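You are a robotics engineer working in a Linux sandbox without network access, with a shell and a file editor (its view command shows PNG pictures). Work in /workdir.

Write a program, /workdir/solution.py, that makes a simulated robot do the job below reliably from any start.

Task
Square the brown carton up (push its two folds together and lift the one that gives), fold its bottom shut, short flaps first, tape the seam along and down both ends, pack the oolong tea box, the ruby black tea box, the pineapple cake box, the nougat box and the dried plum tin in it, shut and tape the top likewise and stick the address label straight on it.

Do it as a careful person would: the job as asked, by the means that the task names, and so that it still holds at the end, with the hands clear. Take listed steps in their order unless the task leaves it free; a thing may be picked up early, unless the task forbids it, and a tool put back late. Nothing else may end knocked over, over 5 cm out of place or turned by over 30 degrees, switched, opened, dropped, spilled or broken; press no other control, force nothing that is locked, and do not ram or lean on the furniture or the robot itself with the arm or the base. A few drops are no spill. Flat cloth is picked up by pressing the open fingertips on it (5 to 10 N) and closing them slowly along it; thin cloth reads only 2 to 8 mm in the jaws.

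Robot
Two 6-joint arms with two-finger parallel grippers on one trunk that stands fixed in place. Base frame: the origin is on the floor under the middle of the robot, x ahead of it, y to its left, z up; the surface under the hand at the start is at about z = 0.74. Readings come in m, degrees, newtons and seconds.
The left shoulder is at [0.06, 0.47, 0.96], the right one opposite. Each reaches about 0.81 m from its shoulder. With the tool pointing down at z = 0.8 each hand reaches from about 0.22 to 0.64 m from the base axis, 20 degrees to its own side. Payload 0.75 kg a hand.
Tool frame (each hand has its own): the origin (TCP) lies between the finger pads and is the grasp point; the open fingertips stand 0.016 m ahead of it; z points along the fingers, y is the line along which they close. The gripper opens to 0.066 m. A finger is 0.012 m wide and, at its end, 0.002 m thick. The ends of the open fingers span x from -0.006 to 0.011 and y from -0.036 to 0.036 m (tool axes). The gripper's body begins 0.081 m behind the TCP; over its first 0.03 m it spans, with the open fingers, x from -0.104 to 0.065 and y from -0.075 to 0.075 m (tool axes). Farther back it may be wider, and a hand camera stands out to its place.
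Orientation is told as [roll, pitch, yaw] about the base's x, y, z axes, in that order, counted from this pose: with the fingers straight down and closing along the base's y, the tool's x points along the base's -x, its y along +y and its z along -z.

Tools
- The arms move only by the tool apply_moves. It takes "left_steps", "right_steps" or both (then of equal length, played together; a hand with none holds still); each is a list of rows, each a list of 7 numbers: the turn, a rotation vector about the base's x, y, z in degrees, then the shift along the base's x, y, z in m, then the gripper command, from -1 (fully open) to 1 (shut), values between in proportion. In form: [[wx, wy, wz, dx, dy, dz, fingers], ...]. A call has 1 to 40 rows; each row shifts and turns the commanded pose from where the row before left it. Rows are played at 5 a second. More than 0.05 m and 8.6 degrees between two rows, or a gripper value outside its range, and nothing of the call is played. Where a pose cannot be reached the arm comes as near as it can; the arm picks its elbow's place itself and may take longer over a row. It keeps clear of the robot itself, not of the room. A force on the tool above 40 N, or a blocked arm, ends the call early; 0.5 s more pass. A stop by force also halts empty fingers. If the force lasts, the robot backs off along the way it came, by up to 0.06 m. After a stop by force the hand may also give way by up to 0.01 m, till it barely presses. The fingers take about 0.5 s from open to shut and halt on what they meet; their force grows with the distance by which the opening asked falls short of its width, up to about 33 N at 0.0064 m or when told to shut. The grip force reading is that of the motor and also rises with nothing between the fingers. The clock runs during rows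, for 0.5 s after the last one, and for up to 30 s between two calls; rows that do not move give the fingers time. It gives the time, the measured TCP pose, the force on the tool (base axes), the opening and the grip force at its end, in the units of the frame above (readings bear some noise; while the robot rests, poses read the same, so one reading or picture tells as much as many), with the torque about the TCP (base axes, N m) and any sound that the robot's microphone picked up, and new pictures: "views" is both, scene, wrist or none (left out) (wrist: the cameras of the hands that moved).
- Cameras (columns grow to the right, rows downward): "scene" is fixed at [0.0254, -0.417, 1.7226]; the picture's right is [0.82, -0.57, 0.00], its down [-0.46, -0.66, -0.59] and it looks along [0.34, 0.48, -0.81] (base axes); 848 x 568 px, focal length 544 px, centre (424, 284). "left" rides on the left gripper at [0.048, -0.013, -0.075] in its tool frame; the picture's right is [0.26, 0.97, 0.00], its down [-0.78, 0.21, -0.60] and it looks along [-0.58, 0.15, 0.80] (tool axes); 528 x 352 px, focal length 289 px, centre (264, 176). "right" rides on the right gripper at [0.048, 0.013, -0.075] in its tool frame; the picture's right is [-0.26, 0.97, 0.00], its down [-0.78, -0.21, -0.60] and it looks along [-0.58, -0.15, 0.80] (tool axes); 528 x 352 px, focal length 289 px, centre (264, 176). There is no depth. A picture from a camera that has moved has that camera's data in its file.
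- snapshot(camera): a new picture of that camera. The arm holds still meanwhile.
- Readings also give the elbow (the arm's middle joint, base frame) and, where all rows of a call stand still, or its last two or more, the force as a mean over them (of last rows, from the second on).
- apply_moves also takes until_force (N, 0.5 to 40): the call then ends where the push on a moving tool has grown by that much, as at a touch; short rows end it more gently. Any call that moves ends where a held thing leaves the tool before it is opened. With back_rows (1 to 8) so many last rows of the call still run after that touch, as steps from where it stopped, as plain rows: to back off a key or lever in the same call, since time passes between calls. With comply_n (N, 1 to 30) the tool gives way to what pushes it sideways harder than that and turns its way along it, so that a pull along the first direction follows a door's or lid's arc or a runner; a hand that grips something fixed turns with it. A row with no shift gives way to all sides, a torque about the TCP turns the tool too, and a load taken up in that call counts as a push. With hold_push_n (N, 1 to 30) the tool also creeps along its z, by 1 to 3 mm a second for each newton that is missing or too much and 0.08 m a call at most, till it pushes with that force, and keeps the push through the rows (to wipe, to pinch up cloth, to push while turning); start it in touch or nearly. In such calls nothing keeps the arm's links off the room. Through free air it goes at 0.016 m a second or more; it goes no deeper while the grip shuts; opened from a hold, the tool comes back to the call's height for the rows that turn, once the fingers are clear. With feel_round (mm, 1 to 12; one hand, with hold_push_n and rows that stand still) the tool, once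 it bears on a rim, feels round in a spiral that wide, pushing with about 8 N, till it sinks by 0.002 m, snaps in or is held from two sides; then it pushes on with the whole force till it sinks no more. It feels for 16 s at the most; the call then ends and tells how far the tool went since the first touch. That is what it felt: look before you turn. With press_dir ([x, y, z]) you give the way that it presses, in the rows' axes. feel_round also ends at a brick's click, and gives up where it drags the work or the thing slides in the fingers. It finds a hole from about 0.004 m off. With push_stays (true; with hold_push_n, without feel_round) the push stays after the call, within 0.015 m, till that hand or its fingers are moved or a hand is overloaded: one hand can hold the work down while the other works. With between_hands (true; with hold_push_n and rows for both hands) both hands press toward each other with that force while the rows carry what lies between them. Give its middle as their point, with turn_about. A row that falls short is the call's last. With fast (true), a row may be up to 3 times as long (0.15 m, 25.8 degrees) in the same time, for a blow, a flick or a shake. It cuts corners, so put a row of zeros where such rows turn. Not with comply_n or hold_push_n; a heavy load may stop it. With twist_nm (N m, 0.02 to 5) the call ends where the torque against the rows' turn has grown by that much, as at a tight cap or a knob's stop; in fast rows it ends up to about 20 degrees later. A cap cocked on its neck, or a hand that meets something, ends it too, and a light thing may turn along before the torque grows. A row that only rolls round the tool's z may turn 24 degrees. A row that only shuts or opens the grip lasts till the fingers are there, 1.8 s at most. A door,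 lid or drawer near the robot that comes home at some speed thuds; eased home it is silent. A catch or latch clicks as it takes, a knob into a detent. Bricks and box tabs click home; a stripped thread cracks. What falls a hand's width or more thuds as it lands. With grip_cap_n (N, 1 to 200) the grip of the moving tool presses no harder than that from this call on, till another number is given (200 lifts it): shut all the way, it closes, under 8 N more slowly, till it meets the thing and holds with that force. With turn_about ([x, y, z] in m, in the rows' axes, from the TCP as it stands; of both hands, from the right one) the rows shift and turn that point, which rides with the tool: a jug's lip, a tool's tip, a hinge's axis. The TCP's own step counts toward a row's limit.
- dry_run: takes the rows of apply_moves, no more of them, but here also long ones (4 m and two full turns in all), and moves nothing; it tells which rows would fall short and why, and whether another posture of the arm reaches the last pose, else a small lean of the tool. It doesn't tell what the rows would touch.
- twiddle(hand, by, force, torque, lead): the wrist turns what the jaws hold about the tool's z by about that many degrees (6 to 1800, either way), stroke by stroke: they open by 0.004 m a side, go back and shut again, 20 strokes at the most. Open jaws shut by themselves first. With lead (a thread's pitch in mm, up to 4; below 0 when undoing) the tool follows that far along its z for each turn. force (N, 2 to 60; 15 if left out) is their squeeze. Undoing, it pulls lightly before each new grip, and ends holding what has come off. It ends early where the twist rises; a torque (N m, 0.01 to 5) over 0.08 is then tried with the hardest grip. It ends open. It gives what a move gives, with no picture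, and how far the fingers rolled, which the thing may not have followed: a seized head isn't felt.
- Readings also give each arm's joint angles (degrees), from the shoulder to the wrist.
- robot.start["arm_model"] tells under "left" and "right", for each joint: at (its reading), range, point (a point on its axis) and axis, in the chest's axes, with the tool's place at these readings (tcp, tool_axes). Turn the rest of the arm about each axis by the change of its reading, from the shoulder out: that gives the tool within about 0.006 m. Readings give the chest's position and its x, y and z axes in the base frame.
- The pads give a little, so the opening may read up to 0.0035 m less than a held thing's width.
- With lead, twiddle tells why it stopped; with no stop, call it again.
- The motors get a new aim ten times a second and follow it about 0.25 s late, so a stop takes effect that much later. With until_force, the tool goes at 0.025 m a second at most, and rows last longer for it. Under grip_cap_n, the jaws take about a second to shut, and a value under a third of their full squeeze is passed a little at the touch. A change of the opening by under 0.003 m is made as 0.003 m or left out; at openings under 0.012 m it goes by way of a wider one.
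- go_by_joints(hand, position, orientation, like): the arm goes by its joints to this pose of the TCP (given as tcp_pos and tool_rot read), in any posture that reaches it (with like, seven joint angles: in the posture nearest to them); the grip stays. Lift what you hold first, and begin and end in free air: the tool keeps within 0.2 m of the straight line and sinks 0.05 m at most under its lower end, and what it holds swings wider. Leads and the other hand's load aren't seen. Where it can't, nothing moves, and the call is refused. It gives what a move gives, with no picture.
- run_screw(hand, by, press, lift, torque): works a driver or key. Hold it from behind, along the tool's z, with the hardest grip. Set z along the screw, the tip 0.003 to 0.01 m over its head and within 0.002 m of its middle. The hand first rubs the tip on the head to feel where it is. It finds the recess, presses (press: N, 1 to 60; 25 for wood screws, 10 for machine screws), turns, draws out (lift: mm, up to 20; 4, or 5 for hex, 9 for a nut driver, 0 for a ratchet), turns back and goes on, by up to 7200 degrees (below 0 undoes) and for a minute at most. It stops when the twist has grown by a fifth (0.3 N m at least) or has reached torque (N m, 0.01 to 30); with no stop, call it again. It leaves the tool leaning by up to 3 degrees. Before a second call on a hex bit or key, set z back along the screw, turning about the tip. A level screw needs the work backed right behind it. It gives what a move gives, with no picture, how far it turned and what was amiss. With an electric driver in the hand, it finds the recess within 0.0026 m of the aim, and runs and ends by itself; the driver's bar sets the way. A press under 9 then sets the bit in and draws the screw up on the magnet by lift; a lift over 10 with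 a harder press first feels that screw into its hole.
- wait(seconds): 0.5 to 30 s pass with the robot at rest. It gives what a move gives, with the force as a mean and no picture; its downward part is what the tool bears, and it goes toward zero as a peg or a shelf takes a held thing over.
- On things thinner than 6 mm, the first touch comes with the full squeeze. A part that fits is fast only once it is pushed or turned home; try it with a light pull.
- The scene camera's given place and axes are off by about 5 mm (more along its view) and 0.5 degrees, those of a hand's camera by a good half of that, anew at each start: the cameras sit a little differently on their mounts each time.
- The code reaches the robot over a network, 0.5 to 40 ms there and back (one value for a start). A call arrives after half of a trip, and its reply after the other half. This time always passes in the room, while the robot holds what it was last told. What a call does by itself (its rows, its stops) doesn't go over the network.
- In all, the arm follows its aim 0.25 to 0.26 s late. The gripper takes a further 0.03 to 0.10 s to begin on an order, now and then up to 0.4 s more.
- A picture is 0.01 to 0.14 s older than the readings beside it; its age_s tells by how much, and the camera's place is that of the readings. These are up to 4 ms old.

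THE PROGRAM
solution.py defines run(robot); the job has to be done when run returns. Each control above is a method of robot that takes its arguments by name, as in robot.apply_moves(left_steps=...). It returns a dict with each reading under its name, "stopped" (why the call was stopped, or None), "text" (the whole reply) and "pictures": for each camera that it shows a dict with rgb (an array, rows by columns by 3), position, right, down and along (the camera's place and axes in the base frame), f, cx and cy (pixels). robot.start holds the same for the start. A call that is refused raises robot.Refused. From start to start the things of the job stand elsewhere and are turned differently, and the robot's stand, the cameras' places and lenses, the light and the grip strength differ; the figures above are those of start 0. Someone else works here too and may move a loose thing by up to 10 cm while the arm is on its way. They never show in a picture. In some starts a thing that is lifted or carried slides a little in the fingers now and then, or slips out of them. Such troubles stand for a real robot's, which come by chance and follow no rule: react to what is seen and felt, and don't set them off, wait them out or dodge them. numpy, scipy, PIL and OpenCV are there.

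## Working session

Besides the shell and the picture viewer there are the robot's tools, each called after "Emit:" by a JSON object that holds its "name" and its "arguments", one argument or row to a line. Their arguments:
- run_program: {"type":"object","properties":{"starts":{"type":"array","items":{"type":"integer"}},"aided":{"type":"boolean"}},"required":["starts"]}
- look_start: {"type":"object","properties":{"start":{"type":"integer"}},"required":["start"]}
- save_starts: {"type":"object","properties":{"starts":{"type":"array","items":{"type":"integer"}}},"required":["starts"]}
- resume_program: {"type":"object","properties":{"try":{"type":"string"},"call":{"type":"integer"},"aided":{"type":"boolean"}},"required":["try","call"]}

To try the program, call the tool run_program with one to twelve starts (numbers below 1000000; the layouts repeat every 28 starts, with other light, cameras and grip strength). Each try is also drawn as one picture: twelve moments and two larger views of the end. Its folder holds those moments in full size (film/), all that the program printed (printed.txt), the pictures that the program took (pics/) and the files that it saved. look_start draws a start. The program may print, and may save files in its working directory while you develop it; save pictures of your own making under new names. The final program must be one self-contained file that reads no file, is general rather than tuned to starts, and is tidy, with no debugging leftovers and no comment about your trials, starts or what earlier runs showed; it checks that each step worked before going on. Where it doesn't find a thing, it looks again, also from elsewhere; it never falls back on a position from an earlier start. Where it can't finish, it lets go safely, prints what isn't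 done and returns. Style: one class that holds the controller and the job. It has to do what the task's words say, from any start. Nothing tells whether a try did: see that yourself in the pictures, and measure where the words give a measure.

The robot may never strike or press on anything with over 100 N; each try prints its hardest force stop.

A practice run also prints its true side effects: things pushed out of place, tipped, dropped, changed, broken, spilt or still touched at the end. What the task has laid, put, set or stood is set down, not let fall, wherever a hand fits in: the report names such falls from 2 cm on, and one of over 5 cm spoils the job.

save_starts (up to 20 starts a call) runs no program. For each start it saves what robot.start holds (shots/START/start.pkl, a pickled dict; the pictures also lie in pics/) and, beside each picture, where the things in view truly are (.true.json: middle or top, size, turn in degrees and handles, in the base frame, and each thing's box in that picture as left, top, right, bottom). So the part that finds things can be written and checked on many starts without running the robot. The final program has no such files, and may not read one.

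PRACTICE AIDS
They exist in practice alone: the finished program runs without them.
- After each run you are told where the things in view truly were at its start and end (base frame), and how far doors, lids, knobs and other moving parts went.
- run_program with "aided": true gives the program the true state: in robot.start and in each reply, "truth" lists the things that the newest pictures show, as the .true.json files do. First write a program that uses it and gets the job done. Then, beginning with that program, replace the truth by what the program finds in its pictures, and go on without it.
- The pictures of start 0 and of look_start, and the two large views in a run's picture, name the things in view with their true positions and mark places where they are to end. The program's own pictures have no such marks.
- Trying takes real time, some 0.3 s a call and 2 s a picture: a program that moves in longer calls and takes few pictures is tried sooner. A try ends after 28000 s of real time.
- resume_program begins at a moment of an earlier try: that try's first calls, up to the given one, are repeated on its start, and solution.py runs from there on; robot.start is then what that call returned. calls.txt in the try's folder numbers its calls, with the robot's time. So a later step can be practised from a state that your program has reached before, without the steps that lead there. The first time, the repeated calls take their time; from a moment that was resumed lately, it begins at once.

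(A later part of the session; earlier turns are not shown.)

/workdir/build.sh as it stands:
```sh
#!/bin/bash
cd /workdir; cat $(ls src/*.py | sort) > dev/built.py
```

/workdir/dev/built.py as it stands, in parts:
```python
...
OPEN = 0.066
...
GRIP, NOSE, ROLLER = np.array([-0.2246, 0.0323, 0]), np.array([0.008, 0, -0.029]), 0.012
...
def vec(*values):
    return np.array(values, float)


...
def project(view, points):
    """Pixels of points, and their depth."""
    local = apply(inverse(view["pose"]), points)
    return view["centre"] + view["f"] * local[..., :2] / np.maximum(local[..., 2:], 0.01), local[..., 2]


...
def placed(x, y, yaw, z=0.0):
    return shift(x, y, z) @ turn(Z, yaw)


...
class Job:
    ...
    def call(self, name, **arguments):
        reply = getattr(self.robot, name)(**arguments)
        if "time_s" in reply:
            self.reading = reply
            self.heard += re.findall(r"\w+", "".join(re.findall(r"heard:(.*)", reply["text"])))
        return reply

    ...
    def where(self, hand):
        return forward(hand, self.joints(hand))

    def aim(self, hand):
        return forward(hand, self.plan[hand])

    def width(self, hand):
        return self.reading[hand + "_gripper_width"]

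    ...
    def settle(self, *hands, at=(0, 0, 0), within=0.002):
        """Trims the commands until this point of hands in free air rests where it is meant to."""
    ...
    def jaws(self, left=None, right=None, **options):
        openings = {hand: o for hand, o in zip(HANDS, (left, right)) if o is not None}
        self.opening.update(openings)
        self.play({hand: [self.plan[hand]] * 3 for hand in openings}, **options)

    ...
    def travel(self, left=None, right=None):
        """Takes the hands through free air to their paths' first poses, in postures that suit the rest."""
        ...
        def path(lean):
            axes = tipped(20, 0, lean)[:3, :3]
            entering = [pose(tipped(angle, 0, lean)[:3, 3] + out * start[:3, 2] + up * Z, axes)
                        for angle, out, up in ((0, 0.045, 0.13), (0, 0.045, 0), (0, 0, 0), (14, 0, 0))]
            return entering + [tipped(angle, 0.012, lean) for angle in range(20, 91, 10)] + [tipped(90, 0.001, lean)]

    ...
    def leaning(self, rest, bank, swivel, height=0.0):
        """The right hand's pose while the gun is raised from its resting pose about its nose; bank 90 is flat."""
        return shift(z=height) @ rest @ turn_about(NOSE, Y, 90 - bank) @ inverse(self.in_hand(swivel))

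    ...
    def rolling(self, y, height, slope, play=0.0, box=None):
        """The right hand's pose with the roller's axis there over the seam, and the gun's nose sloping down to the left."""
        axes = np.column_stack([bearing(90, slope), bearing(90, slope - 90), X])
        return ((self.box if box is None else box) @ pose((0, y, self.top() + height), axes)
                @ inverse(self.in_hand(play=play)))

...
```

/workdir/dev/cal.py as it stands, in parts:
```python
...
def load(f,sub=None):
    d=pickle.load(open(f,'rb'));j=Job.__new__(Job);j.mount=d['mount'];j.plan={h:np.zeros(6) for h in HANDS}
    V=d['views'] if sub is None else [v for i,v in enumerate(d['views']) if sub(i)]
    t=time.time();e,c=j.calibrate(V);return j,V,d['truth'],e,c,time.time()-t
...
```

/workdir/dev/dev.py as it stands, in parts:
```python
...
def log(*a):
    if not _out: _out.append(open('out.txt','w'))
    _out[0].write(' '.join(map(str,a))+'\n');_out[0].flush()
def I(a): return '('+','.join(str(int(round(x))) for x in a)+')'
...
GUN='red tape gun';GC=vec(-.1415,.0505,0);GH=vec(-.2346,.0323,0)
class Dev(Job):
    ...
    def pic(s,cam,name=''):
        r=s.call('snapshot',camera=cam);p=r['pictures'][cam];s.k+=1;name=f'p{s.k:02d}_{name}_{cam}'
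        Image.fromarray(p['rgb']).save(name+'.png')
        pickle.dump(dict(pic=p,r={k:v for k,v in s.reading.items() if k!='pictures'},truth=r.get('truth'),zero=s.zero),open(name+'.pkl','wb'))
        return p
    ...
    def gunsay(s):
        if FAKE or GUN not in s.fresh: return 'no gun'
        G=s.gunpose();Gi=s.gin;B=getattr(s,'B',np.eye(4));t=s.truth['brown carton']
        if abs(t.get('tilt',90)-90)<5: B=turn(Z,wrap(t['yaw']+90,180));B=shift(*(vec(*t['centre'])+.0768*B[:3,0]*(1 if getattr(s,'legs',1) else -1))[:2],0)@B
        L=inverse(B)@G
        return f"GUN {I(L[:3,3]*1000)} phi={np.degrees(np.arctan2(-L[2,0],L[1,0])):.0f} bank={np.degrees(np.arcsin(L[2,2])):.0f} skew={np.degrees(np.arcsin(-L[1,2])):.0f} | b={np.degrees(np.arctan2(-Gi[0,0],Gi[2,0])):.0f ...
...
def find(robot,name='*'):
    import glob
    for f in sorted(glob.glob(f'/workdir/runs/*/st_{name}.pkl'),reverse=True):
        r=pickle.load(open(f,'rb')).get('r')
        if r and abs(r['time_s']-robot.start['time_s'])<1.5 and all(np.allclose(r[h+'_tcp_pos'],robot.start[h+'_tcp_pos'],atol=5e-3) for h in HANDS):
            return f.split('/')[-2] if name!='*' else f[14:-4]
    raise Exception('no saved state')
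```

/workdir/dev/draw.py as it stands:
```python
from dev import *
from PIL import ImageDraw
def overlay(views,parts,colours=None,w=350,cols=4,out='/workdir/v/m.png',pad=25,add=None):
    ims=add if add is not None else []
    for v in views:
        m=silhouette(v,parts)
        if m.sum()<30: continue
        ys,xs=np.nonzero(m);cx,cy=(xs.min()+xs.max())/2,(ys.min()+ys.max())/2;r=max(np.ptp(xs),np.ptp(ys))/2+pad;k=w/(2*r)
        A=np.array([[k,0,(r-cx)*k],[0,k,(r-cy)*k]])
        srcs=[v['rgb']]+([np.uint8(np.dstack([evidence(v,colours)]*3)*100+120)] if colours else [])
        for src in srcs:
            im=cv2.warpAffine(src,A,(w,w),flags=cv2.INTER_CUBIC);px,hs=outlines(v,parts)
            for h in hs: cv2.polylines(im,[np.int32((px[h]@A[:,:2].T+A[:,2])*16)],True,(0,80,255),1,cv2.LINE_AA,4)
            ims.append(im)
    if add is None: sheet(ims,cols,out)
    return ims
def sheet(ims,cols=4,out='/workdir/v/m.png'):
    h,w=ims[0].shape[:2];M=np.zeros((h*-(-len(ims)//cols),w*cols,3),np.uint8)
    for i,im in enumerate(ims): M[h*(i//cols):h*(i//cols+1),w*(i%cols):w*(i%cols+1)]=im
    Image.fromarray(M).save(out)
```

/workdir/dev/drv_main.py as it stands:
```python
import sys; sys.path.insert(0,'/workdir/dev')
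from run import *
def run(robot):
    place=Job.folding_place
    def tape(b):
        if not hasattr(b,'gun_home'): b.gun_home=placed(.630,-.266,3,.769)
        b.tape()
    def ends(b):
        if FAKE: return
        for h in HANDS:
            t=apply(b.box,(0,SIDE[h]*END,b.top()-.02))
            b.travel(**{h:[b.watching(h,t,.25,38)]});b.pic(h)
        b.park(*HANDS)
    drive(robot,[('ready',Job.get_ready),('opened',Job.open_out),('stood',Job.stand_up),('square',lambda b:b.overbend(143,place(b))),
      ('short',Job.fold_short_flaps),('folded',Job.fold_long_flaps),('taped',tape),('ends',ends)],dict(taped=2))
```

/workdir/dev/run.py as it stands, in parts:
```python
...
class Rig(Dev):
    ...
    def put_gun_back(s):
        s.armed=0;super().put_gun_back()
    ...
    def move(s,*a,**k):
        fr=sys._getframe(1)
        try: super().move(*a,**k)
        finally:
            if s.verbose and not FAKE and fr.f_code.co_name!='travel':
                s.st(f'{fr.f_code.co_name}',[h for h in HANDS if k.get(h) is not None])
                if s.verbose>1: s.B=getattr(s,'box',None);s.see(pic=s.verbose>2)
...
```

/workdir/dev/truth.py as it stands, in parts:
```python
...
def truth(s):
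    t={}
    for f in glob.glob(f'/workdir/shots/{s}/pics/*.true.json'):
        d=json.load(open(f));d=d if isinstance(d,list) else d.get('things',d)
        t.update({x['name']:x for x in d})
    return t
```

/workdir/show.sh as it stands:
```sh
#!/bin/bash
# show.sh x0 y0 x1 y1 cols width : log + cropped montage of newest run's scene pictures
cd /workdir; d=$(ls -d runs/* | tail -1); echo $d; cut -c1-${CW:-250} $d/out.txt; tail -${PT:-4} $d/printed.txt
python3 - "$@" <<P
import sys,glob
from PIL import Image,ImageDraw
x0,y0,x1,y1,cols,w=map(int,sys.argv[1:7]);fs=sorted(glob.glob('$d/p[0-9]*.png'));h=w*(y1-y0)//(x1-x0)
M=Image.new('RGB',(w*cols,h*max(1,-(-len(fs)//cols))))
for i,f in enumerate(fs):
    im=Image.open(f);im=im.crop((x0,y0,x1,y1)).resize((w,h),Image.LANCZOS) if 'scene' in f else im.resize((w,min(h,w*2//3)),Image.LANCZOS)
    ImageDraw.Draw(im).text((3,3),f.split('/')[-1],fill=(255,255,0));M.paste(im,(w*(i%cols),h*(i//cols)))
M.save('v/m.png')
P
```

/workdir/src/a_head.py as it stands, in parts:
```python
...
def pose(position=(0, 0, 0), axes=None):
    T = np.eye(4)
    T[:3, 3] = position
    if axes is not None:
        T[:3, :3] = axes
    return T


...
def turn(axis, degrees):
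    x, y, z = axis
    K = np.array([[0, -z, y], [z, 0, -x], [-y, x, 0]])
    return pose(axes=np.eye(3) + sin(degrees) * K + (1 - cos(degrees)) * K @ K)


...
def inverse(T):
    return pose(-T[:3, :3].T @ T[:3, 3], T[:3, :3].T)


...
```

```bash
cd /workdir; ./build.sh; cat dev/dev.py; python3 dev/sim.py 0 3
```

```text
import sys,os,pickle,time
sys.path.insert(0,'/workdir/dev')
from built import *
from PIL import Image
np.set_printoptions(precision=4,suppress=True,linewidth=200)
_out=[]
def log(*a):
    if not _out: _out.append(open('out.txt','w'))
    _out[0].write(' '.join(map(str,a))+'\n');_out[0].flush()
def I(a): return '('+','.join(str(int(round(x))) for x in a)+')'
FAKE=bool(os.environ.get('FAKE'))
GUN='red tape gun';GC=vec(-.1415,.0505,0);GH=vec(-.2346,.0323,0)
class Dev(Job):
    def __init__(s,robot,state=None):
        s.n=0;s.k=0;s.truth={};s.say=None;s.verbose=True
        super().__init__(robot)
        if state:
            d=pickle.load(open(state if state[0]=='/' else f'/workdir/runs/{state}.pkl','rb'));s.__dict__.update(d['job']);s.k=0;s.recs=[]
        s.lg=open('log.txt','w');s.note(robot.start)
    def note(s,r):
        if r.get('truth'): s.truth={**s.truth,**{t['name']:t for t in r['truth']}};s.fresh={t['name'] for t in r['truth']}
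    def save(s,name):
        j={k:v for k,v in s.__dict__.items() if k not in('robot','lg','reading','told')}
        pickle.dump(dict(job=j,n=s.n,r={k:v for k,v in s.reading.items() if k!='pictures'},truth=s.truth),open(f'st_{name}.pkl','wb'));log('SAVED',name,'call',s.n)
    def call(s,name,**kw):
        r=super().call(name,**kw);s.n+=1;s.note(r)
        s.lg.write(f'--- {s.n} {name} { {k:v for k,v in kw.items() if "steps" not in k} }\n{r["text"]}\n');s.lg.flush()
        ex=[l for l in r['text'].split('\n') if 'stopped' in l or 'out of reach' in l or 'sound' in l or 'heard' in l]
        if ex: log(f'  [{s.n}] !!',' | '.join(ex).replace("the force on the tool changed by as much as was asked; the commanded pose now lies on the row's line, as far along as the tool got",'TOUCH')[:220])
        return r
    def rec(s):
        for h in HANDS:
            q=s.joints(h)-s.zero[h];c=follow(h,q,[s.sent[h]])[0][0];T,ax,pt=links(h,q)
            s.__dict__.setdefault('recs',[]).append((h,q,c,np.cross(ax,T[:3,3]-pt)@s.reading[h+'_force']+ax@s.reading[h+'_wrist_torque']))
    def st(s,tag='',hands=HANDS):
        o=f'[{s.n}] {s.reading["time_s"]:.0f}s {tag} '
        for h in hands:
            d=difference(s.aim(h),s.where(h));o+=f"{h[0]}:{I(s.where(h)[:3,3]*1000)} "+(f"q{I(s.plan[h])} m{follow(h,s.plan[h],[s.aim(h)])[1]:.0f} " if FAKE else f"e{I(d[3:]*1000)} r{I(d[:3])} F{I(s.reading[h+'_force'])} w{s.width(h)*1000:.0f} ")
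        log(o)
    def go(s,tag=None,**kw):
        r=s.move(**kw);s.rec()
        if tag is not None: s.st(tag,[h for h in HANDS if kw.get(h) is not None])
        return r
    def pic(s,cam,name=''):
        r=s.call('snapshot',camera=cam);p=r['pictures'][cam];s.k+=1;name=f'p{s.k:02d}_{name}_{cam}'
        Image.fromarray(p['rgb']).save(name+'.png')
        pickle.dump(dict(pic=p,r={k:v for k,v in s.reading.items() if k!='pictures'},truth=r.get('truth'),zero=s.zero),open(name+'.pkl','wb'))
        return p
    def see(s,tag='',pic=False,cam='scene'):
        s.pic(cam) if pic else s.call('snapshot',camera=cam)
        if FAKE: return
        o='';old=s.__dict__.setdefault('told',{})
        for n,t in sorted(s.truth.items()):
            if n not in s.fresh or n==GUN or 'inside' in n: continue
            if 'now' in t:
                if abs(t['now']-old.get(n,90 if 'wall' in n else 0))>1.5: o+=f"{''.join(w[0] for w in n.replace('back','K').split()[2:])}={t['now']:.0f} ";old[n]=t['now']
            elif 'centre' in t:
                v=vec(*t['centre'],t['yaw']/1000,t.get('tilt',0)/1000)
                if n not in old and n!='brown carton': old[n]=v
                if np.abs(v-old.get(n,0)).max()>.0015: o+=f"{n.split()[-2] if 'box' in n else n.split()[-1]}{I(v*1000)} ";old[n]=v
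        o+=s.gunsay() if getattr(s,'armed',0) else ''
        if o: log('     ',tag,o)
    def truebox(s):
        """frame at the table under the standing carton's middle; x toward its back wall"""
        t=s.truth['brown carton'];B=turn(Z,t['yaw']+90);c=vec(*t['centre'])+.0768*B[:3,0]
        return shift(c[0],c[1],0)@B
    def gunpose(s,h='right'):
        t=s.truth[GUN];c=vec(*t['centre']);hd=vec(*t['handles'][0]);T=s.where(h)
        G0=(T@s.gin)[:3,:3] if getattr(s,'gin',None) is not None else np.column_stack([T[:3,2],T[:3,1],-T[:3,0]])
        vr=lambda w:Rotation.from_rotvec(w,degrees=True).as_matrix()
        def f(w):
            G=vr(w)@G0;e=wrap(np.degrees(np.arctan2(G[1,0],G[0,0]))-t['yaw'])
            return np.r_[(G@(GC-GH)-(c-hd))/.0005,(np.degrees(np.arccos(np.clip(G[2,2],-1,1)))-t['tilt'])/.4,e*np.hypot(G[0,0],G[1,0])/.4*(abs(G[2,0])<.9),w/8]
        G=vr(least_squares(f,np.zeros(3)).x)@G0;G=pose((c-G@GC+hd-G@GH)/2,G);s.gin=inverse(T)@G
        return G
    def gunsay(s):
        if FAKE or GUN not in s.fresh: return 'no gun'
        G=s.gunpose();Gi=s.gin;B=getattr(s,'B',np.eye(4));t=s.truth['brown carton']
        if abs(t.get('tilt',90)-90)<5: B=turn(Z,wrap(t['yaw']+90,180));B=shift(*(vec(*t['centre'])+.0768*B[:3,0]*(1 if getattr(s,'legs',1) else -1))[:2],0)@B
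        L=inverse(B)@G
        return f"GUN {I(L[:3,3]*1000)} phi={np.degrees(np.arctan2(-L[2,0],L[1,0])):.0f} bank={np.degrees(np.arcsin(L[2,2])):.0f} skew={np.degrees(np.arcsin(-L[1,2])):.0f} | b={np.degrees(np.arctan2(-Gi[0,0],Gi[2,0])):.0f} p={np.degrees(np.arcsin(Gi[1,0])):.1f} in{I(Gi[:3,3]*1000)}"
    def reach(s,h,goal,then=(),tag='reach'):
        qs,room=follow(h,s.plan[h],subdivide(s.aim(h),[goal,*then]))
        if room>5 and min(abs(q[4]) for q in qs[:len(subdivide(s.aim(h),[goal]))])>10: return s.go(tag,**{h:goal})
        q=max(postures(h,goal)[0],key=lambda q:follow(h,q,subdivide(goal,[goal,*then]))[1]);s.swing(h,q);s.st(tag+' by joints',[h])
def gunframe(p,phi):
    """gun pose in a carton frame for travel toward -y"""
    return pose(p,np.column_stack([vec(0,cos(phi),-sin(phi)),vec(0,sin(phi),cos(phi)),X]))

def upright(b):
    t=b.truth['brown carton inside'];return shift(*t['top'][:2],0)@turn(Z,wrap(t['yaw']+90,180))

def surveyed(robot):
    """Dev with calibration; runs the survey unless resumed right after it"""
    import glob
    if robot.start['time_s']<1:
        b=Dev(robot);views=b.survey();pickle.dump(dict(views=views,mount=b.mount,truth=b.truth),open('survey.pkl','wb'));b.save('surveyed')
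    else:
        d=find(robot,'surveyed');b=Dev(robot,d+'/st_surveyed');views=pickle.load(open(f'/workdir/runs/{d}/survey.pkl','rb'))['views']
    if not FAKE: b.calibrate(views)
    return b
def find(robot,name='*'):
    import glob
    for f in sorted(glob.glob(f'/workdir/runs/*/st_{name}.pkl'),reverse=True):
        r=pickle.load(open(f,'rb')).get('r')
        if r and abs(r['time_s']-robot.start['time_s'])<1.5 and all(np.allclose(r[h+'_tcp_pos'],robot.start[h+'_tcp_pos'],atol=5e-3) for h in HANDS):
            return f.split('/')[-2] if name!='*' else f[14:-4]
    raise Exception('no saved state')
0 (0.47, 0.155, 0) 331s 126 calls {} [] 0 swings []
3 (0.52, 0.155, 0) 335s 127 calls {} [] 2 swings ['swing l stand_up', 'swing l looks']
```

Emit:
{"name": "resume_program", "arguments": {
  "try": "070_start0",
  "call": 157,
  "aided": true
}}

```text
start 0: the program ran to its end; ended at 369 s after 129 calls; force stops 0; side effects: parcel front bottom is still touched; parcel gun is still touched; picture: runs/081_start0/film.png
truly, at the start (base frame, m): brown carton middle [0.47, 0.155, 0.742], turned -90.0 degrees; oolong tea box middle [0.555, 0.452, 0.766], turned -92.0 degrees; brown carton inside top [0.425, 0.155, 0.818], turned -90.0 degrees; ruby black tea box middle [0.551, 0.358, 0.766], turned -92.0 degrees; pineapple cake box middle [0.442, 0.456, 0.764], turned -92.0 degrees; nougat box middle [0.438, 0.362, 0.764], turned -92.0 degrees; dried plum tin middle [0.343, 0.413, 0.766], turned -92.0 degrees; address label middle [0.419, -0.387, 0.815], turned -91.0 degrees; label feeder middle [0.445, -0.388, 0.777], turned -91.0 degrees; white parts board middle [0.455, 0.409, 0.743], turned -92.0 degrees; brown carton left bottom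 flap middle [0.385, 0.19, 0.748], turned to 0.0 degrees (shut 90.0, open 0.0); brown carton front bottom flap middle [0.381, 0.155, 0.742], turned to 0.0 degrees (shut 90.0, open 0.0); brown carton left wall middle [0.47, 0.19, 0.748], turned to 2.0 degrees (shut 90.0, open 0.0); red tape gun middle [0.492, -0.218, 0.769], turned 3.0 degrees; brown carton left top flap middle [0.555, 0.19, 0.748], turned to 0.0 degrees (shut 90.0, open 0.0); brown carton front top flap middle [0.559, 0.155, 0.742], turned to 0.0 degrees (shut 90.0, open 0.0)
truly, at the end (base frame, m): brown carton middle [0.299, -0.089, 0.866], turned -92.0 degrees; oolong tea box middle [0.555, 0.452, 0.766], turned -92.0 degrees; brown carton inside top [0.376, -0.092, 0.911], turned -92.0 degrees; ruby black tea box middle [0.551, 0.358, 0.766], turned -92.0 degrees; pineapple cake box middle [0.442, 0.456, 0.764], turned -92.0 degrees; nougat box middle [0.438, 0.362, 0.764], turned -92.0 degrees; dried plum tin middle [0.343, 0.413, 0.766], turned -92.0 degrees; address label middle [0.419, -0.387, 0.815], turned -91.0 degrees; brown carton left bottom flap middle [0.379, -0.017, 0.913], turned to 90.0 degrees (shut 90.0, open 0.0); brown carton front bottom flap middle [0.337, -0.091, 0.917], turned to 90.3 degrees (shut 90.0, open 0.0); red tape gun middle [0.394, -0.006, 1.087], turned 165.0 degrees; brown carton left wall middle [0.38, 0.021, 0.866], turned to 91.1 degrees (shut 90.0, open 0.0); brown carton back bottom flap middle [0.415, -0.09, 0.917], turned to 90.2 degrees (shut 90.0, open 0.0); brown carton right bottom flap middle [0.373, -0.164, 0.913], turned to 90.0 degrees (shut 90.0, open 0.0); brown carton back wall middle [0.453, -0.091, 0.866], turned to 88.9 degrees (shut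 90.0, open 0.0); brown carton left top flap middle [0.38, 0.021, 0.782], turned to 0.0 degrees (shut 90.0, open 0.0)
truly, parts that move: brown carton left bottom flap turns from 90 (shut) to 0 (open) degrees: 0 at the start, -1 to 134.2 on the way, 90 at the end; brown carton front bottom flap turns from 90 (shut) to 0 (open) degrees: 0 at the start, -1 to 90.3 on the way, 90.3 at the end; brown carton left wall turns from 90 (shut) to 0 (open) degrees: 2 at the start, 2 to 135 on the way, 91.1 at the end; brown carton left top flap turns from 90 (shut) to 0 (open) degrees: 0 at the start, 0 to 0 on the way, 0 at the end; brown carton front top flap turns from 90 (shut) to 0 (open) degrees: 0 at the start, 0 to 2.4 on the way, 0.8 at the end; brown carton back bottom flap turns from 90 (shut) to 0 (open) degrees: 0 at the start, -5.7 to 90.3 on the way, 90.2 at the end; brown carton back wall turns from 90 (shut) to 0 (open) degrees: 178 at the start, 45 to 178 on the way, 88.9 at the end; brown carton back top flap turns from 90 (shut) to 0 (open) degrees: 0 at the start, -0.4 to 1.1 on the way, 0.2 at the end
```

```bash
cd /workdir; ./show.sh 200 150 650 450 3 400
```

```text
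runs/081_start0
   fit1 red n2 (408,-243,2) q0.61 sd(1,0,0)
       carton(310,16,866,-86,90) Kbf=90 fbf=90 lbf=90 rbf=90 
[163] 226s take_gun r:(404,-241,825) e(-4,2,-4) r(-1,0,0) F(1,1,3) w66 
   fit2 red n2 (408,-243,3) q0.47 sd(1,0,0)
[170] 230s take_gun r:(408,-248,767) e(0,-5,-2) r(0,0,0) F(2,2,1) w66 
[173] 236s take_gun r:(543,-242,946) e(1,-5,-7) r(-1,1,0) F(-5,-2,-2) w22 
[175] 238s take_gun r:(545,-241,1061) e(3,-4,-12) r(-1,2,0) F(0,1,-8) w22 
[177] 239s take_gun r:(545,-239,1059) e(3,-2,-13) r(-1,1,-1) F(6,4,-3) w22 
[179] 243s looks r:(403,-346,1171) e(6,-4,-3) r(-1,0,0) F(5,1,-3) w22 
   fit3 red n3 (-35,0,-13,-16) q0.51 sd(0,0,0,1)
   in hand (124,-32,203)
       GUN (-19,-224,973) phi=47 bank=-5 skew=-4 | b=-35 p=-1.1 in(126,-36,207)
[185] 246s hover r:(382,-117,1152) e(6,1,-5) r(-2,0,-1) F(-2,-4,-8) w22 
       GUN (2,-12,944) phi=52 bank=0 skew=1 | b=-35 p=-1.6 in(127,-37,205)
  [189] !! heard: rip
[189] 249s roll r:(374,-116,1130) e(-2,-2,17) r(4,-1,-1) F(1,-1,8) w22 
       GUN (1,2,930) phi=48 bank=2 skew=1 | b=-35 p=2.9 in(128,-19,206)
  [191] !! heard: rip
[191] 250s roll r:(371,-144,1127) e(-4,-1,14) r(4,0,-1) F(2,5,4) w22 
       GUN (-4,-21,930) phi=47 bank=2 skew=1 | b=-35 p=4.3 in(126,-13,208)
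  [193] !! heard: rip
[193] 252s roll r:(376,-203,1127) e(-4,1,14) r(4,-1,-2) F(3,4,4) w22 
       GUN (1,-81,931) phi=47 bank=3 skew=1 | b=-35 p=4.1 in(125,-14,209)
  [195] !! heard: snap
[195] 256s tack r:(392,-340,1175) e(0,-2,5) r(0,-2,-1) F(1,1,-7) w22 
       GUN (11,-216,979) phi=46 bank=3 skew=2 | b=-35 p=-1.5 in(124,-37,208)
[197] 258s tack l:(386,93,991) e(-3,-4,0) r(0,1,-2) F(0,1,-4) w41 
       GUN (10,-216,981) phi=46 bank=3 skew=1 | b=-35 p=-1.5 in(125,-37,207)
[199] 261s push_box 
       GUN (-31,-324,979) phi=47 bank=4 skew=4 | b=-35 p=-1.7 in(123,-39,208)
[201] 264s push_box l:(360,34,878) e(-2,-5,-2) r(-1,0,-2) F(-4,3,1) w66 
       carton(316,-91,866,-91,90) GUN (-12,-210,978) phi=46 bank=4 skew=-1 | b=-35 p=-1.4 in(124,-38,209)
[203] 266s push_box l:(362,74,991) e(0,-1,2) r(0,0,-1) F(-1,0,-3) w66 
       GUN (-12,-209,978) phi=46 bank=4 skew=-1 | b=-35 p=-1.4 in(124,-38,209)
   fit4 card n2 (395,-98,-1,91,90,91,95,90) q0.56 sd(0,1,0,1,6,6,6,6)
       GUN (-11,-209,978) phi=46 bank=4 skew=-0 | b=-35 p=-1.4 in(123,-38,209)
[209] 272s looks r:(370,-455,1175) e(0,-3,5) r(0,-3,-1) F(-4,0,-7) w22 
       GUN (16,-221,977) phi=47 bank=3 skew=1 | b=-35 p=-1.8 in(125,-39,208)
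   fit5 red n3 (-36,0,-13,-18) q0.53 sd(0,0,0,0)
       GUN (16,-221,977) phi=47 bank=3 skew=1 | b=-35 p=-1.8 in(125,-39,208)
   in hand (124,-32,203)
       GUN (16,-221,977) phi=47 bank=3 skew=1 | b=-35 p=-1.8 in(125,-39,208)
[216] 279s strip l:(350,-32,939) e(3,-7,16) r(-1,-2,-1) F(-1,3,12) w19 
       carton(318,-92,866,-91,90) GUN (17,-221,979) phi=47 bank=4 skew=1 | b=-35 p=-1.7 in(124,-38,209)
[218] 284s hover r:(373,4,1108) e(-2,1,-3) r(0,1,1) F(-3,-8,-8) w22 
       GUN (-10,146,870) phi=71 bank=0 skew=-1 | b=-35 p=-1.3 in(127,-36,205)
  [221] !! heard: rip
[221] 286s roll r:(369,6,1118) e(-6,6,3) r(2,1,0) F(-4,-4,-9) w23 
       GUN (-10,125,875) phi=77 bank=1 skew=-2 | b=-35 p=5.5 in(127,-7,209)
  [223] !! heard: rip, rip
[223] 289s roll r:(374,-25,1147) e(-6,9,-1) r(2,1,0) F(3,14,-1) w23 
       GUN (-4,126,909) phi=69 bank=1 skew=-1 | b=-34 p=5.7 in(126,-7,210)
  [225] !! heard: rip
[225] 292s roll r:(380,-66,1151) e(-3,3,4) r(1,0,0) F(3,9,2) w23 
       GUN (3,118,924) phi=61 bank=1 skew=-1 | b=-35 p=4.3 in(129,-12,209)
[227] 295s roll r:(375,-118,1134) e(-2,2,10) r(2,0,-1) F(2,5,3) w23 
       GUN (6,111,930) phi=49 bank=3 skew=-0 | b=-34 p=5.4 in(126,-8,211)
  [229] !! heard: rip
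[229] 297s roll r:(372,-179,1124) e(-1,0,16) r(2,-1,-1) F(2,4,4) w23 
       GUN (11,66,931) phi=44 bank=4 skew=1 | b=-34 p=5.7 in(125,-7,213)
  [231] !! heard: rip, rip
[231] 300s roll r:(365,-251,1112) e(-1,1,14) r(3,-1,-2) F(2,4,3) w23 
       GUN (7,7,930) phi=41 bank=4 skew=2 | b=-34 p=5.3 in(124,-8,213)
  [233] !! heard: rip, rip
[233] 303s roll r:(361,-353,1082) e(0,-2,12) r(2,-1,-2) F(0,2,4) w23 
       GUN (9,-68,930) phi=31 bank=4 skew=3 | b=-34 p=5.5 in(123,-8,215)
  [235] !! heard: rip, rip
[235] 307s roll r:(356,-425,1060) e(-1,-4,4) r(-1,-2,-1) F(-2,2,-6) w22 
       GUN (9,-162,883) phi=39 bank=3 skew=5 | b=-32 p=-4.5 in(115,-50,215)
[237] 308s roll r:(356,-439,1060) e(0,-4,5) r(-1,-2,-1) F(0,1,-3) w22 
       GUN (9,-159,900) phi=34 bank=2 skew=5 | b=-32 p=-5.3 in(115,-53,214)
[239] 314s strip l:(399,49,881) e(0,-4,1) r(0,1,-2) F(0,-1,2) w66 
       carton(318,-98,866,-91,90) GUN (10,-153,901) phi=33 bank=2 skew=6 | b=-32 p=-4.6 in(115,-51,215)
[241] 315s strip l:(398,30,879) e(0,-4,-1) r(0,1,-2) F(-4,4,2) w66 
       GUN (10,-153,901) phi=33 bank=2 skew=6 | b=-32 p=-4.6 in(115,-51,215)
[243] 317s roll r:(357,-419,1044) e(1,-9,5) r(-2,-2,-2) F(0,-4,-2) w23 
       carton(319,-92,866,-93,90) GUN (16,-126,899) phi=29 bank=2 skew=4 | b=-32 p=-6.4 in(115,-58,213)
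[245] 320s strip 
       carton(306,47,866,-92,90) GUN (15,-127,896) phi=29 bank=1 skew=4 | b=-32 p=-6.7 in(116,-59,211)
[247] 322s roll r:(353,-279,1057) e(1,-5,0) r(-2,-1,-1) F(1,-2,-8) w23 
       GUN (13,-126,913) phi=29 bank=1 skew=3 | b=-33 p=-6.5 in(116,-58,211)
[249] 324s roll r:(355,-280,1033) e(2,-7,3) r(-1,-1,-2) F(0,-1,-1) w23 
       GUN (18,-127,889) phi=29 bank=1 skew=5 | b=-32 p=-7.0 in(115,-60,211)
[251] 326s roll r:(351,-280,1007) e(0,-7,2) r(-1,-2,-2) F(1,-1,0) w23 
       GUN (13,-126,865) phi=28 bank=1 skew=4 | b=-32 p=-6.6 in(115,-58,212)
  [253] !! heard: snap
[253] 330s roll r:(355,-182,1090) e(2,-7,3) r(-1,-2,0) F(-3,-9,-4) w23 
       carton(304,49,866,-92,90) GUN (15,-131,866) phi=59 bank=4 skew=2 | b=-32 p=-6.6 in(115,-58,210)
[255] 333s roll r:(355,-253,1065) e(1,-5,1) r(-1,-1,-1) F(3,3,-5) w23 
       GUN (16,-150,871) phi=45 bank=2 skew=3 | b=-32 p=-6.1 in(115,-57,211)
[257] 336s strip 
       GUN (32,-239,963) phi=52 bank=3 skew=2 | b=-32 p=-6.2 in(115,-57,211)
   fit6 card n2 (384,42,-2,90,88,91,95,90) q0.58 sd(0,1,0,1,3,6,6,6)
       GUN (34,-239,964) phi=52 bank=3 skew=2 | b=-32 p=-6.1 in(115,-57,213)
   taped [0. 1. 0.]
[263] 344s push_box 
       GUN (17,-370,967) phi=52 bank=4 skew=2 | b=-32 p=-6.1 in(113,-57,213)
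[265] 348s push_box l:(361,37,879) e(-1,-2,-1) r(-1,1,-1) F(-3,4,0) w66 
       carton(300,-87,866,-92,90) GUN (17,-232,968) phi=51 bank=4 skew=2 | b=-32 p=-5.7 in(115,-55,213)
[267] 350s push_box l:(363,73,987) e(1,-3,-2) r(0,1,-1) F(0,0,-4) w66 
       GUN (17,-234,968) phi=52 bank=4 skew=2 | b=-32 p=-6.1 in(114,-57,213)
   fit7 card n2 (378,-92,-2,89,86,91,95,90) q0.60 sd(0,1,0,1,4,6,6,6)
       GUN (17,-234,968) phi=52 bank=4 skew=2 | b=-33 p=-6.1 in(115,-57,213)
[273] 356s looks r:(348,-451,1176) e(-1,-5,7) r(-1,-2,-1) F(2,-1,-1) w23 
       GUN (22,-237,965) phi=52 bank=3 skew=4 | b=-32 p=-6.3 in(115,-58,212)
   fit8 red n3 (-32,-5,-15,-19) q0.40 sd(0,0,0,0)
       GUN (22,-237,965) phi=52 bank=3 skew=4 | b=-32 p=-6.3 in(115,-58,212)
   in hand (111,-32,214)
       GUN (22,-237,965) phi=52 bank=3 skew=4 | b=-32 p=-6.3 in(115,-58,212)
[280] 362s strip l:(334,-28,939) e(3,-8,16) r(-1,-2,-1) F(-1,3,12) w19 
       carton(302,-90,866,-92,90) GUN (19,-233,965) phi=52 bank=3 skew=4 | b=-32 p=-6.3 in(115,-57,212)
[282] 367s hover r:(399,-37,1165) e(47,-45,52) r(1,-7,-4) F(10,-23,16) w27 
       carton(300,-89,866,-92,90) GUN (-26,51,951) phi=85 bank=-16 skew=-16 | b=-58 p=-15.9 in(159,-84,124)
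  [285] !! stopped in row 1 (right hand): the arm was blocked; the commanded pose is now the measured one
FAILED taped Trouble('stopped in row 1 (right hand): the arm was blocked; the commanded pose is now the measured one') line [1114, 1071, 1035, 598, 575]
       GUN (-36,49,950) phi=85 bank=-23 skew=-12 | b=-62 p=-12.8 in(154,-70,106)
```

```bash
cd /workdir; ls runs/081_start0 runs/081_start0/film; python3 - <<'P'
import sys;sys.path.insert(0,'dev')
from draw import *
ims=[]
for f in ('fit006','fit007','fit008'):
    d=pickle.load(open(f'runs/081_start0/{f}.pkl','rb'))
    t=pickle.load(open('runs/081_start0/taped1.pkl','rb'))
    for v in d['views']:
        c=vec(.38,.04 if f=='fit006' else -.09,.89);p,dep=project(v,c[None]);p=p[0];r=v['f']*.17/dep[0];k=420/(2*r)
        A=np.array([[k,0,(r-p[0])*k],[0,k,(r-p[1])*k]]);ims.append(cv2.warpAffine(v['rgb'],A,(420,420),flags=cv2.INTER_CUBIC))
sheet(ims,4)
P
```

```text
runs/081_start0:
calls.txt
film
film.png
fit001.pkl
fit002.pkl
fit003.pkl
fit004.pkl
fit005.pkl
fit006.pkl
fit007.pkl
fit008.pkl
log.txt
out.txt
p01__scene.pkl
p01__scene.png
pics
printed.txt
solution.py
taped1.pkl

runs/081_start0/film:
00_0s.png
01_82s.png
02_218s.png
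03_246s.png
04_272s.png
05_295s.png
06_313s.png
07_333s.png
08_344s.png
09_354s.png
10_362s.png
11_369s.png
```

View /workdir/v/m.png

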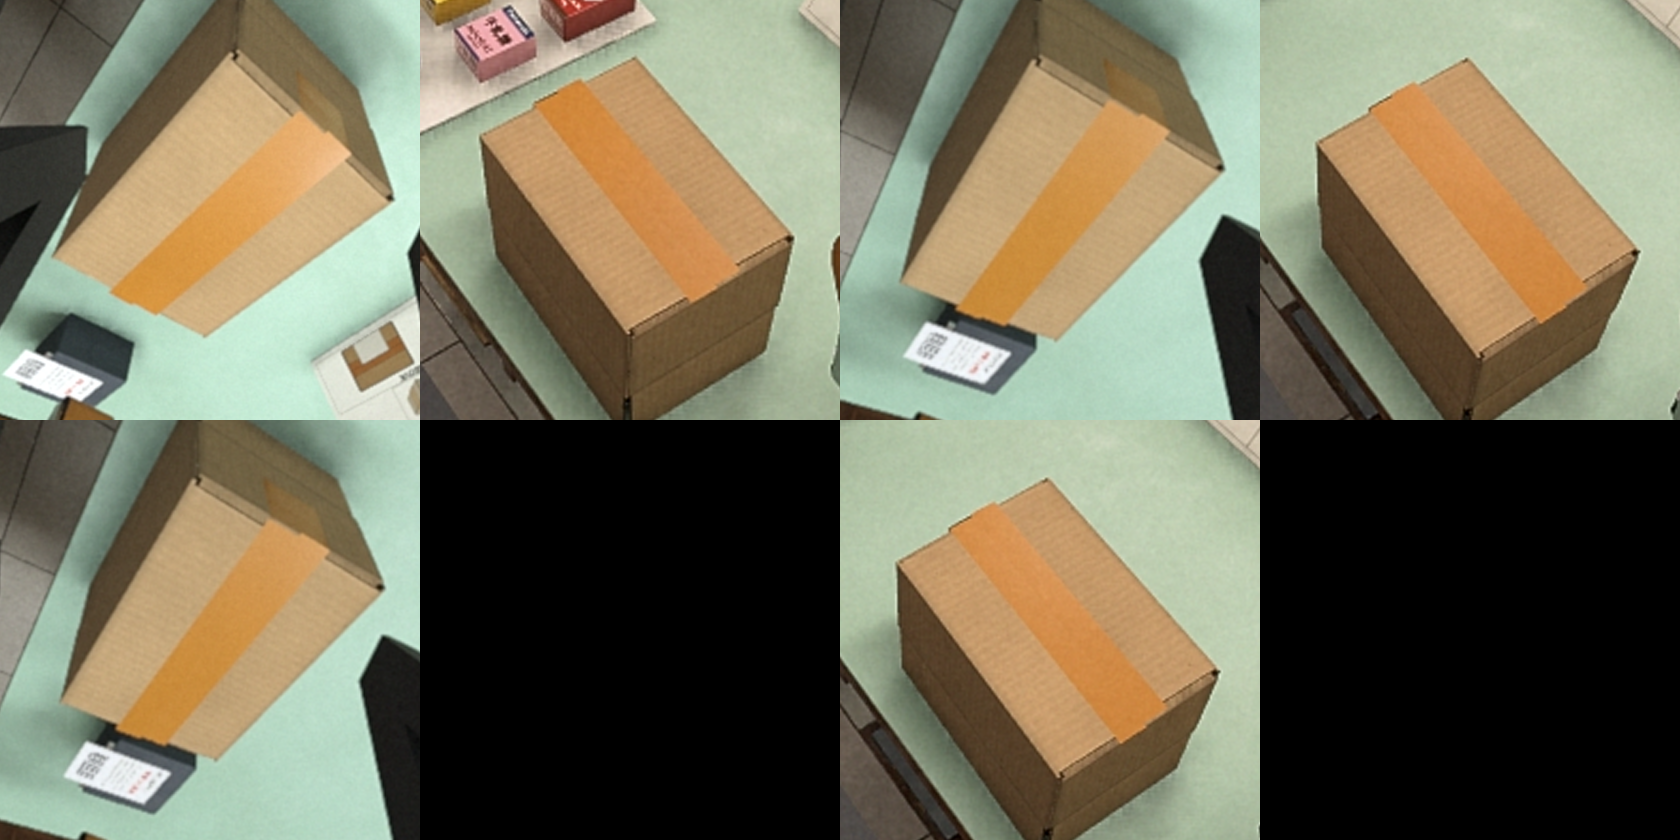

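```bash
cd /workdir; cp solution.py dev/drv_main.py; cat > solution.py <<'P'
import sys; sys.path.insert(0,'/workdir/dev')
from run import *
def run(robot):
    b=Rig(robot,find(robot));b.verbose=0
    if not hasattr(b,'gun_home'): b.gun_home=placed(.630,-.266,3,.769)
    def say(tag):
        b.call('snapshot',camera='scene')
        if GUN in b.fresh:
            b.B=b.box;s=b.gunsay();log(tag,'tcp in gun',I((inverse(b.gin)[:3,3]-GRIP)*1000),s,'w%.1f'%(b.width('right')*1000))
    for dz in (0,.012,.02):
        log('--- dz',dz)
        b.slid,rest=vec(0,0,dz),b.gun_home
        t=b.truth[GUN];rest=pose(t['centre'])@turn(Z,t['yaw'])@pose(-GC)
        b.opening['right']=OPEN
        b.travel(right=[b.leaning(rest,90,90,.1),b.leaning(rest,32,-3)])
        b.move(right=b.leaning(rest,90,90,.03));b.settle('right')
        b.move(right=b.leaning(rest,90,90),speed=.05);b.jaws(right=0,grip_cap_n=200)
        b.gin=inverse(b.where('right'))@rest;say('grip')
        for bank in (75,60,45,32):
            b.move(right=b.leaning(rest,bank,1.6*bank-54),speed=.08);say(f'bank{bank}')
        b.move(right=b.leaning(rest,32,-3,.12));say('hang')
        b.move(right=b.aim('right')@turn(Y,-20),spin=20);say('tilt')
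        g=b.gin;b.swivel=np.degrees(np.arctan2(-g[0,0],g[2,0]));b.slid=(inverse(g)[:3,3]-GRIP)*(1,0,1)
        for slope in (45,25,60,25):
            b.move(right=b.rolling(-.21,.06,slope),dwell=2);say(f'slope{slope}')
        b.pic('right')
        b.put_gun_back();b.call('snapshot',camera='scene');log(b.truth[GUN]['centre'],b.truth[GUN]['yaw'],b.truth[GUN]['tilt'])
P
```

```text
(no output)
```

Emit:
{"name": "resume_program", "arguments": {
  "try": "081_start0",
  "call": 157,
  "aided": true
}}

```text
start 0: the program ran to its end; ended at 336 s after 97 calls; force stops 0; side effects: parcel back bottom is still touched; parcel front bottom is still touched; picture: runs/082_start0/film.png
truly, at the start (base frame, m): brown carton middle [0.47, 0.155, 0.742], turned -90.0 degrees; oolong tea box middle [0.555, 0.452, 0.766], turned -92.0 degrees; brown carton inside top [0.425, 0.155, 0.818], turned -90.0 degrees; ruby black tea box middle [0.551, 0.358, 0.766], turned -92.0 degrees; pineapple cake box middle [0.442, 0.456, 0.764], turned -92.0 degrees; nougat box middle [0.438, 0.362, 0.764], turned -92.0 degrees; dried plum tin middle [0.343, 0.413, 0.766], turned -92.0 degrees; address label middle [0.419, -0.387, 0.815], turned -91.0 degrees; label feeder middle [0.445, -0.388, 0.777], turned -91.0 degrees; white parts board middle [0.455, 0.409, 0.743], turned -92.0 degrees; brown carton left bottom flap middle [0.385, 0.19, 0.748], turned to 0.0 degrees (shut 90.0, open 0.0); brown carton front bottom flap middle [0.381, 0.155, 0.742], turned to 0.0 degrees (shut 90.0, open 0.0); brown carton left wall middle [0.47, 0.19, 0.748], turned to 2.0 degrees (shut 90.0, open 0.0); red tape gun middle [0.492, -0.218, 0.769], turned 3.0 degrees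; brown carton left top flap middle [0.555, 0.19, 0.748], turned to 0.0 degrees (shut 90.0, open 0.0); brown carton front top flap middle [0.559, 0.155, 0.742], turned to 0.0 degrees (shut 90.0, open 0.0)
truly, at the end (base frame, m): brown carton middle [0.31, 0.016, 0.866], turned -86.0 degrees; oolong tea box middle [0.555, 0.452, 0.766], turned -92.0 degrees; brown carton inside top [0.387, 0.021, 0.911], turned -86.0 degrees; ruby black tea box middle [0.551, 0.358, 0.766], turned -92.0 degrees; pineapple cake box middle [0.442, 0.456, 0.764], turned -92.0 degrees; nougat box middle [0.438, 0.362, 0.764], turned -92.0 degrees; dried plum tin middle [0.343, 0.413, 0.766], turned -92.0 degrees; address label middle [0.419, -0.387, 0.815], turned -91.0 degrees; brown carton left bottom flap middle [0.382, 0.096, 0.913], turned to 90.0 degrees (shut 90.0, open 0.0); brown carton left wall middle [0.379, 0.134, 0.866], turned to 91.1 degrees (shut 90.0, open 0.0); brown carton back bottom flap middle [0.425, 0.027, 0.917], turned to 90.3 degrees (shut 90.0, open 0.0); brown carton front bottom flap middle [0.348, 0.018, 0.917], turned to 90.3 degrees (shut 90.0, open 0.0); brown carton back wall middle [0.463, 0.03, 0.866], turned to 88.9 degrees (shut 90.0, open 0.0); brown carton right bottom flap middle [0.391, -0.051, 0.913], turned to 90.0 degrees (shut 90.0, open 0.0); brown carton right wall middle [0.395, -0.089, 0.866], turned to 91.1 degrees (shut 90.0, open 0.0); red tape gun middle [0.479, -0.221, 0.769], turned 3.0 degrees
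truly, parts that move: brown carton left bottom flap turns from 90 (shut) to 0 (open) degrees: 0 at the start, 0 to 90 on the way, 90 at the end; brown carton front bottom flap turns from 90 (shut) to 0 (open) degrees: 0 at the start, 0 to 90.3 on the way, 90.3 at the end; brown carton left wall turns from 90 (shut) to 0 (open) degrees: 2 at the start, 2 to 91.2 on the way, 91.1 at the end; brown carton left top flap turns from 90 (shut) to 0 (open) degrees: 0 at the start, 0 to 0 on the way, 0 at the end; brown carton front top flap turns from 90 (shut) to 0 (open) degrees: 0 at the start, 0 to 1.4 on the way, 1.4 at the end; brown carton back bottom flap turns from 90 (shut) to 0 (open) degrees: 90.3 at the start, 90.3 to 90.3 on the way, 90.3 at the end; brown carton back wall turns from 90 (shut) to 0 (open) degrees: 88.8 at the start, 88.8 to 88.9 on the way, 88.9 at the end; brown carton right bottom flap turns from 90 (shut) to 0 (open) degrees: 90 at the start, 90 to 90 on the way, 90 at the end
```

```bash
cd /workdir; ./show.sh 200 150 650 450 3 520
```

```text
runs/082_start0
--- dz 0
grip tcp in gun (-2,-2,-4) GUN (229,-300,769) phi=-180 bank=90 skew=-0 | b=90 p=-0.2 in(-227,-31,-6) w21.8
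bank75 tcp in gun (-6,-2,-3) GUN (247,-295,775) phi=91 bank=76 skew=-5 | b=69 p=0.7 in(-218,-27,79) w21.8
bank60 tcp in gun (-11,-2,-4) GUN (265,-296,781) phi=92 bank=61 skew=-12 | b=47 p=0.2 in(-178,-28,154) w21.8
bank45 tcp in gun (-14,-1,-8) GUN (286,-297,775) phi=91 bank=48 skew=-12 | b=23 p=0.5 in(-106,-26,214) w21.8
bank32 tcp in gun (-16,0,-11) GUN (315,-296,780) phi=91 bank=37 skew=-22 | b=7 p=0.7 in(-52,-23,236) w21.8
hang tcp in gun (-16,-2,-14) GUN (218,-299,834) phi=91 bank=14 skew=-5 | b=-19 p=-0.1 in(63,-29,233) w21.8
tilt tcp in gun (-15,-2,-17) GUN (246,-301,845) phi=92 bank=21 skew=-3 | b=-32 p=-0.2 in(113,-29,212) w21.8
slope45 tcp in gun (-17,-1,-18) GUN (-14,-220,974) phi=47 bank=-3 skew=-3 | b=-37 p=-1.5 in(130,-37,203) w21.5
slope25 tcp in gun (-17,-2,-18) GUN (-16,-219,972) phi=27 bank=-1 skew=-4 | b=-37 p=-1.9 in(131,-39,203) w21.5
slope60 tcp in gun (-16,-2,-17) GUN (-18,-224,971) phi=64 bank=-4 skew=-3 | b=-37 p=-2.2 in(129,-40,202) w21.8
slope25 tcp in gun (-17,-2,-19) GUN (-17,-220,973) phi=28 bank=-1 skew=-4 | b=-37 p=-2.1 in(131,-39,203) w21.8
[0.479, -0.224, 0.769] 4.0 0
--- dz 0.012
grip tcp in gun (-1,-2,9) GUN (216,-302,769) phi=-180 bank=90 skew=0 | b=90 p=-0.7 in(-225,-33,9) w21.8
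bank75 tcp in gun (-5,-2,10) GUN (230,-299,772) phi=87 bank=77 skew=-3 | b=69 p=0.6 in(-211,-28,91) w21.8
bank60 tcp in gun (-10,-4,8) GUN (252,-301,775) phi=91 bank=63 skew=-7 | b=46 p=0.0 in(-166,-29,166) w21.8
bank45 tcp in gun (-12,-4,6) GUN (277,-299,779) phi=90 bank=49 skew=-15 | b=25 p=0.6 in(-102,-26,214) w21.8
bank32 tcp in gun (-14,-4,2) GUN (304,-298,776) phi=90 bank=40 skew=-18 | b=8 p=0.5 in(-41,-25,236) w21.8
hang tcp in gun (-15,-3,0) GUN (274,-294,865) phi=90 bank=28 skew=-26 | b=-3 p=0.6 in(0,-24,240) w21.8
tilt tcp in gun (-16,-3,-3) GUN (295,-294,881) phi=90 bank=32 skew=-26 | b=-18 p=0.7 in(58,-23,234) w21.8
slope45 tcp in gun (-18,-2,-2) GUN (-27,-224,974) phi=47 bank=-5 skew=-5 | b=-25 p=-1.6 in(101,-37,220) w21.8
slope25 tcp in gun (-20,-2,-3) GUN (-25,-222,970) phi=27 bank=-2 skew=-6 | b=-25 p=-1.7 in(100,-38,222) w21.8
slope60 tcp in gun (-18,-1,-2) GUN (-28,-218,972) phi=62 bank=-6 skew=-4 | b=-25 p=-1.0 in(100,-35,221) w21.8
slope25 tcp in gun (-20,-2,-3) GUN (-27,-220,971) phi=27 bank=-2 skew=-7 | b=-25 p=-1.8 in(101,-38,221) w21.8
[0.473, -0.219, 0.769] 4.0 0
--- dz 0.02
grip tcp in gun (0,-2,17) GUN (210,-297,769) phi=180 bank=90 skew=0 | b=90 p=-0.6 in(-224,-33,17) w21.8
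bank75 tcp in gun (-5,-3,17) GUN (227,-292,774) phi=88 bank=76 skew=-5 | b=68 p=0.7 in(-208,-28,98) w21.8
bank60 tcp in gun (-8,-5,16) GUN (246,-294,780) phi=91 bank=62 skew=-11 | b=47 p=0.2 in(-162,-28,168) w21.8
bank45 tcp in gun (-11,-7,13) GUN (270,-291,781) phi=90 bank=48 skew=-17 | b=25 p=0.3 in(-94,-27,217) w21.8
bank32 tcp in gun (-13,-7,9) GUN (300,-290,781) phi=90 bank=39 skew=-22 | b=9 p=0.6 in(-36,-24,235) w21.8
hang tcp in gun (-13,-7,10) GUN (290,-289,887) phi=90 bank=36 skew=-22 | b=6 p=0.3 in(-23,-26,236) w21.8
tilt tcp in gun (-14,-5,7) GUN (303,-291,893) phi=91 bank=39 skew=-19 | b=-12 p=0.5 in(48,-26,234) w21.8
slope45 tcp in gun (-16,-1,8) GUN (-11,-220,972) phi=46 bank=-2 skew=-3 | b=-16 p=-0.6 in(74,-34,229) w21.8
slope25 tcp in gun (-17,-2,7) GUN (-14,-222,970) phi=27 bank=-1 skew=-3 | b=-17 p=-1.6 in(75,-38,229) w21.8
slope60 tcp in gun (-16,-2,9) GUN (-12,-221,972) phi=62 bank=-3 skew=-2 | b=-16 p=-1.5 in(74,-37,228) w21.8
slope25 tcp in gun (-17,-1,7) GUN (-12,-219,973) phi=26 bank=-1 skew=-3 | b=-16 p=-1.0 in(74,-36,229) w21.8
[0.479, -0.221, 0.769] 3.0 0
```

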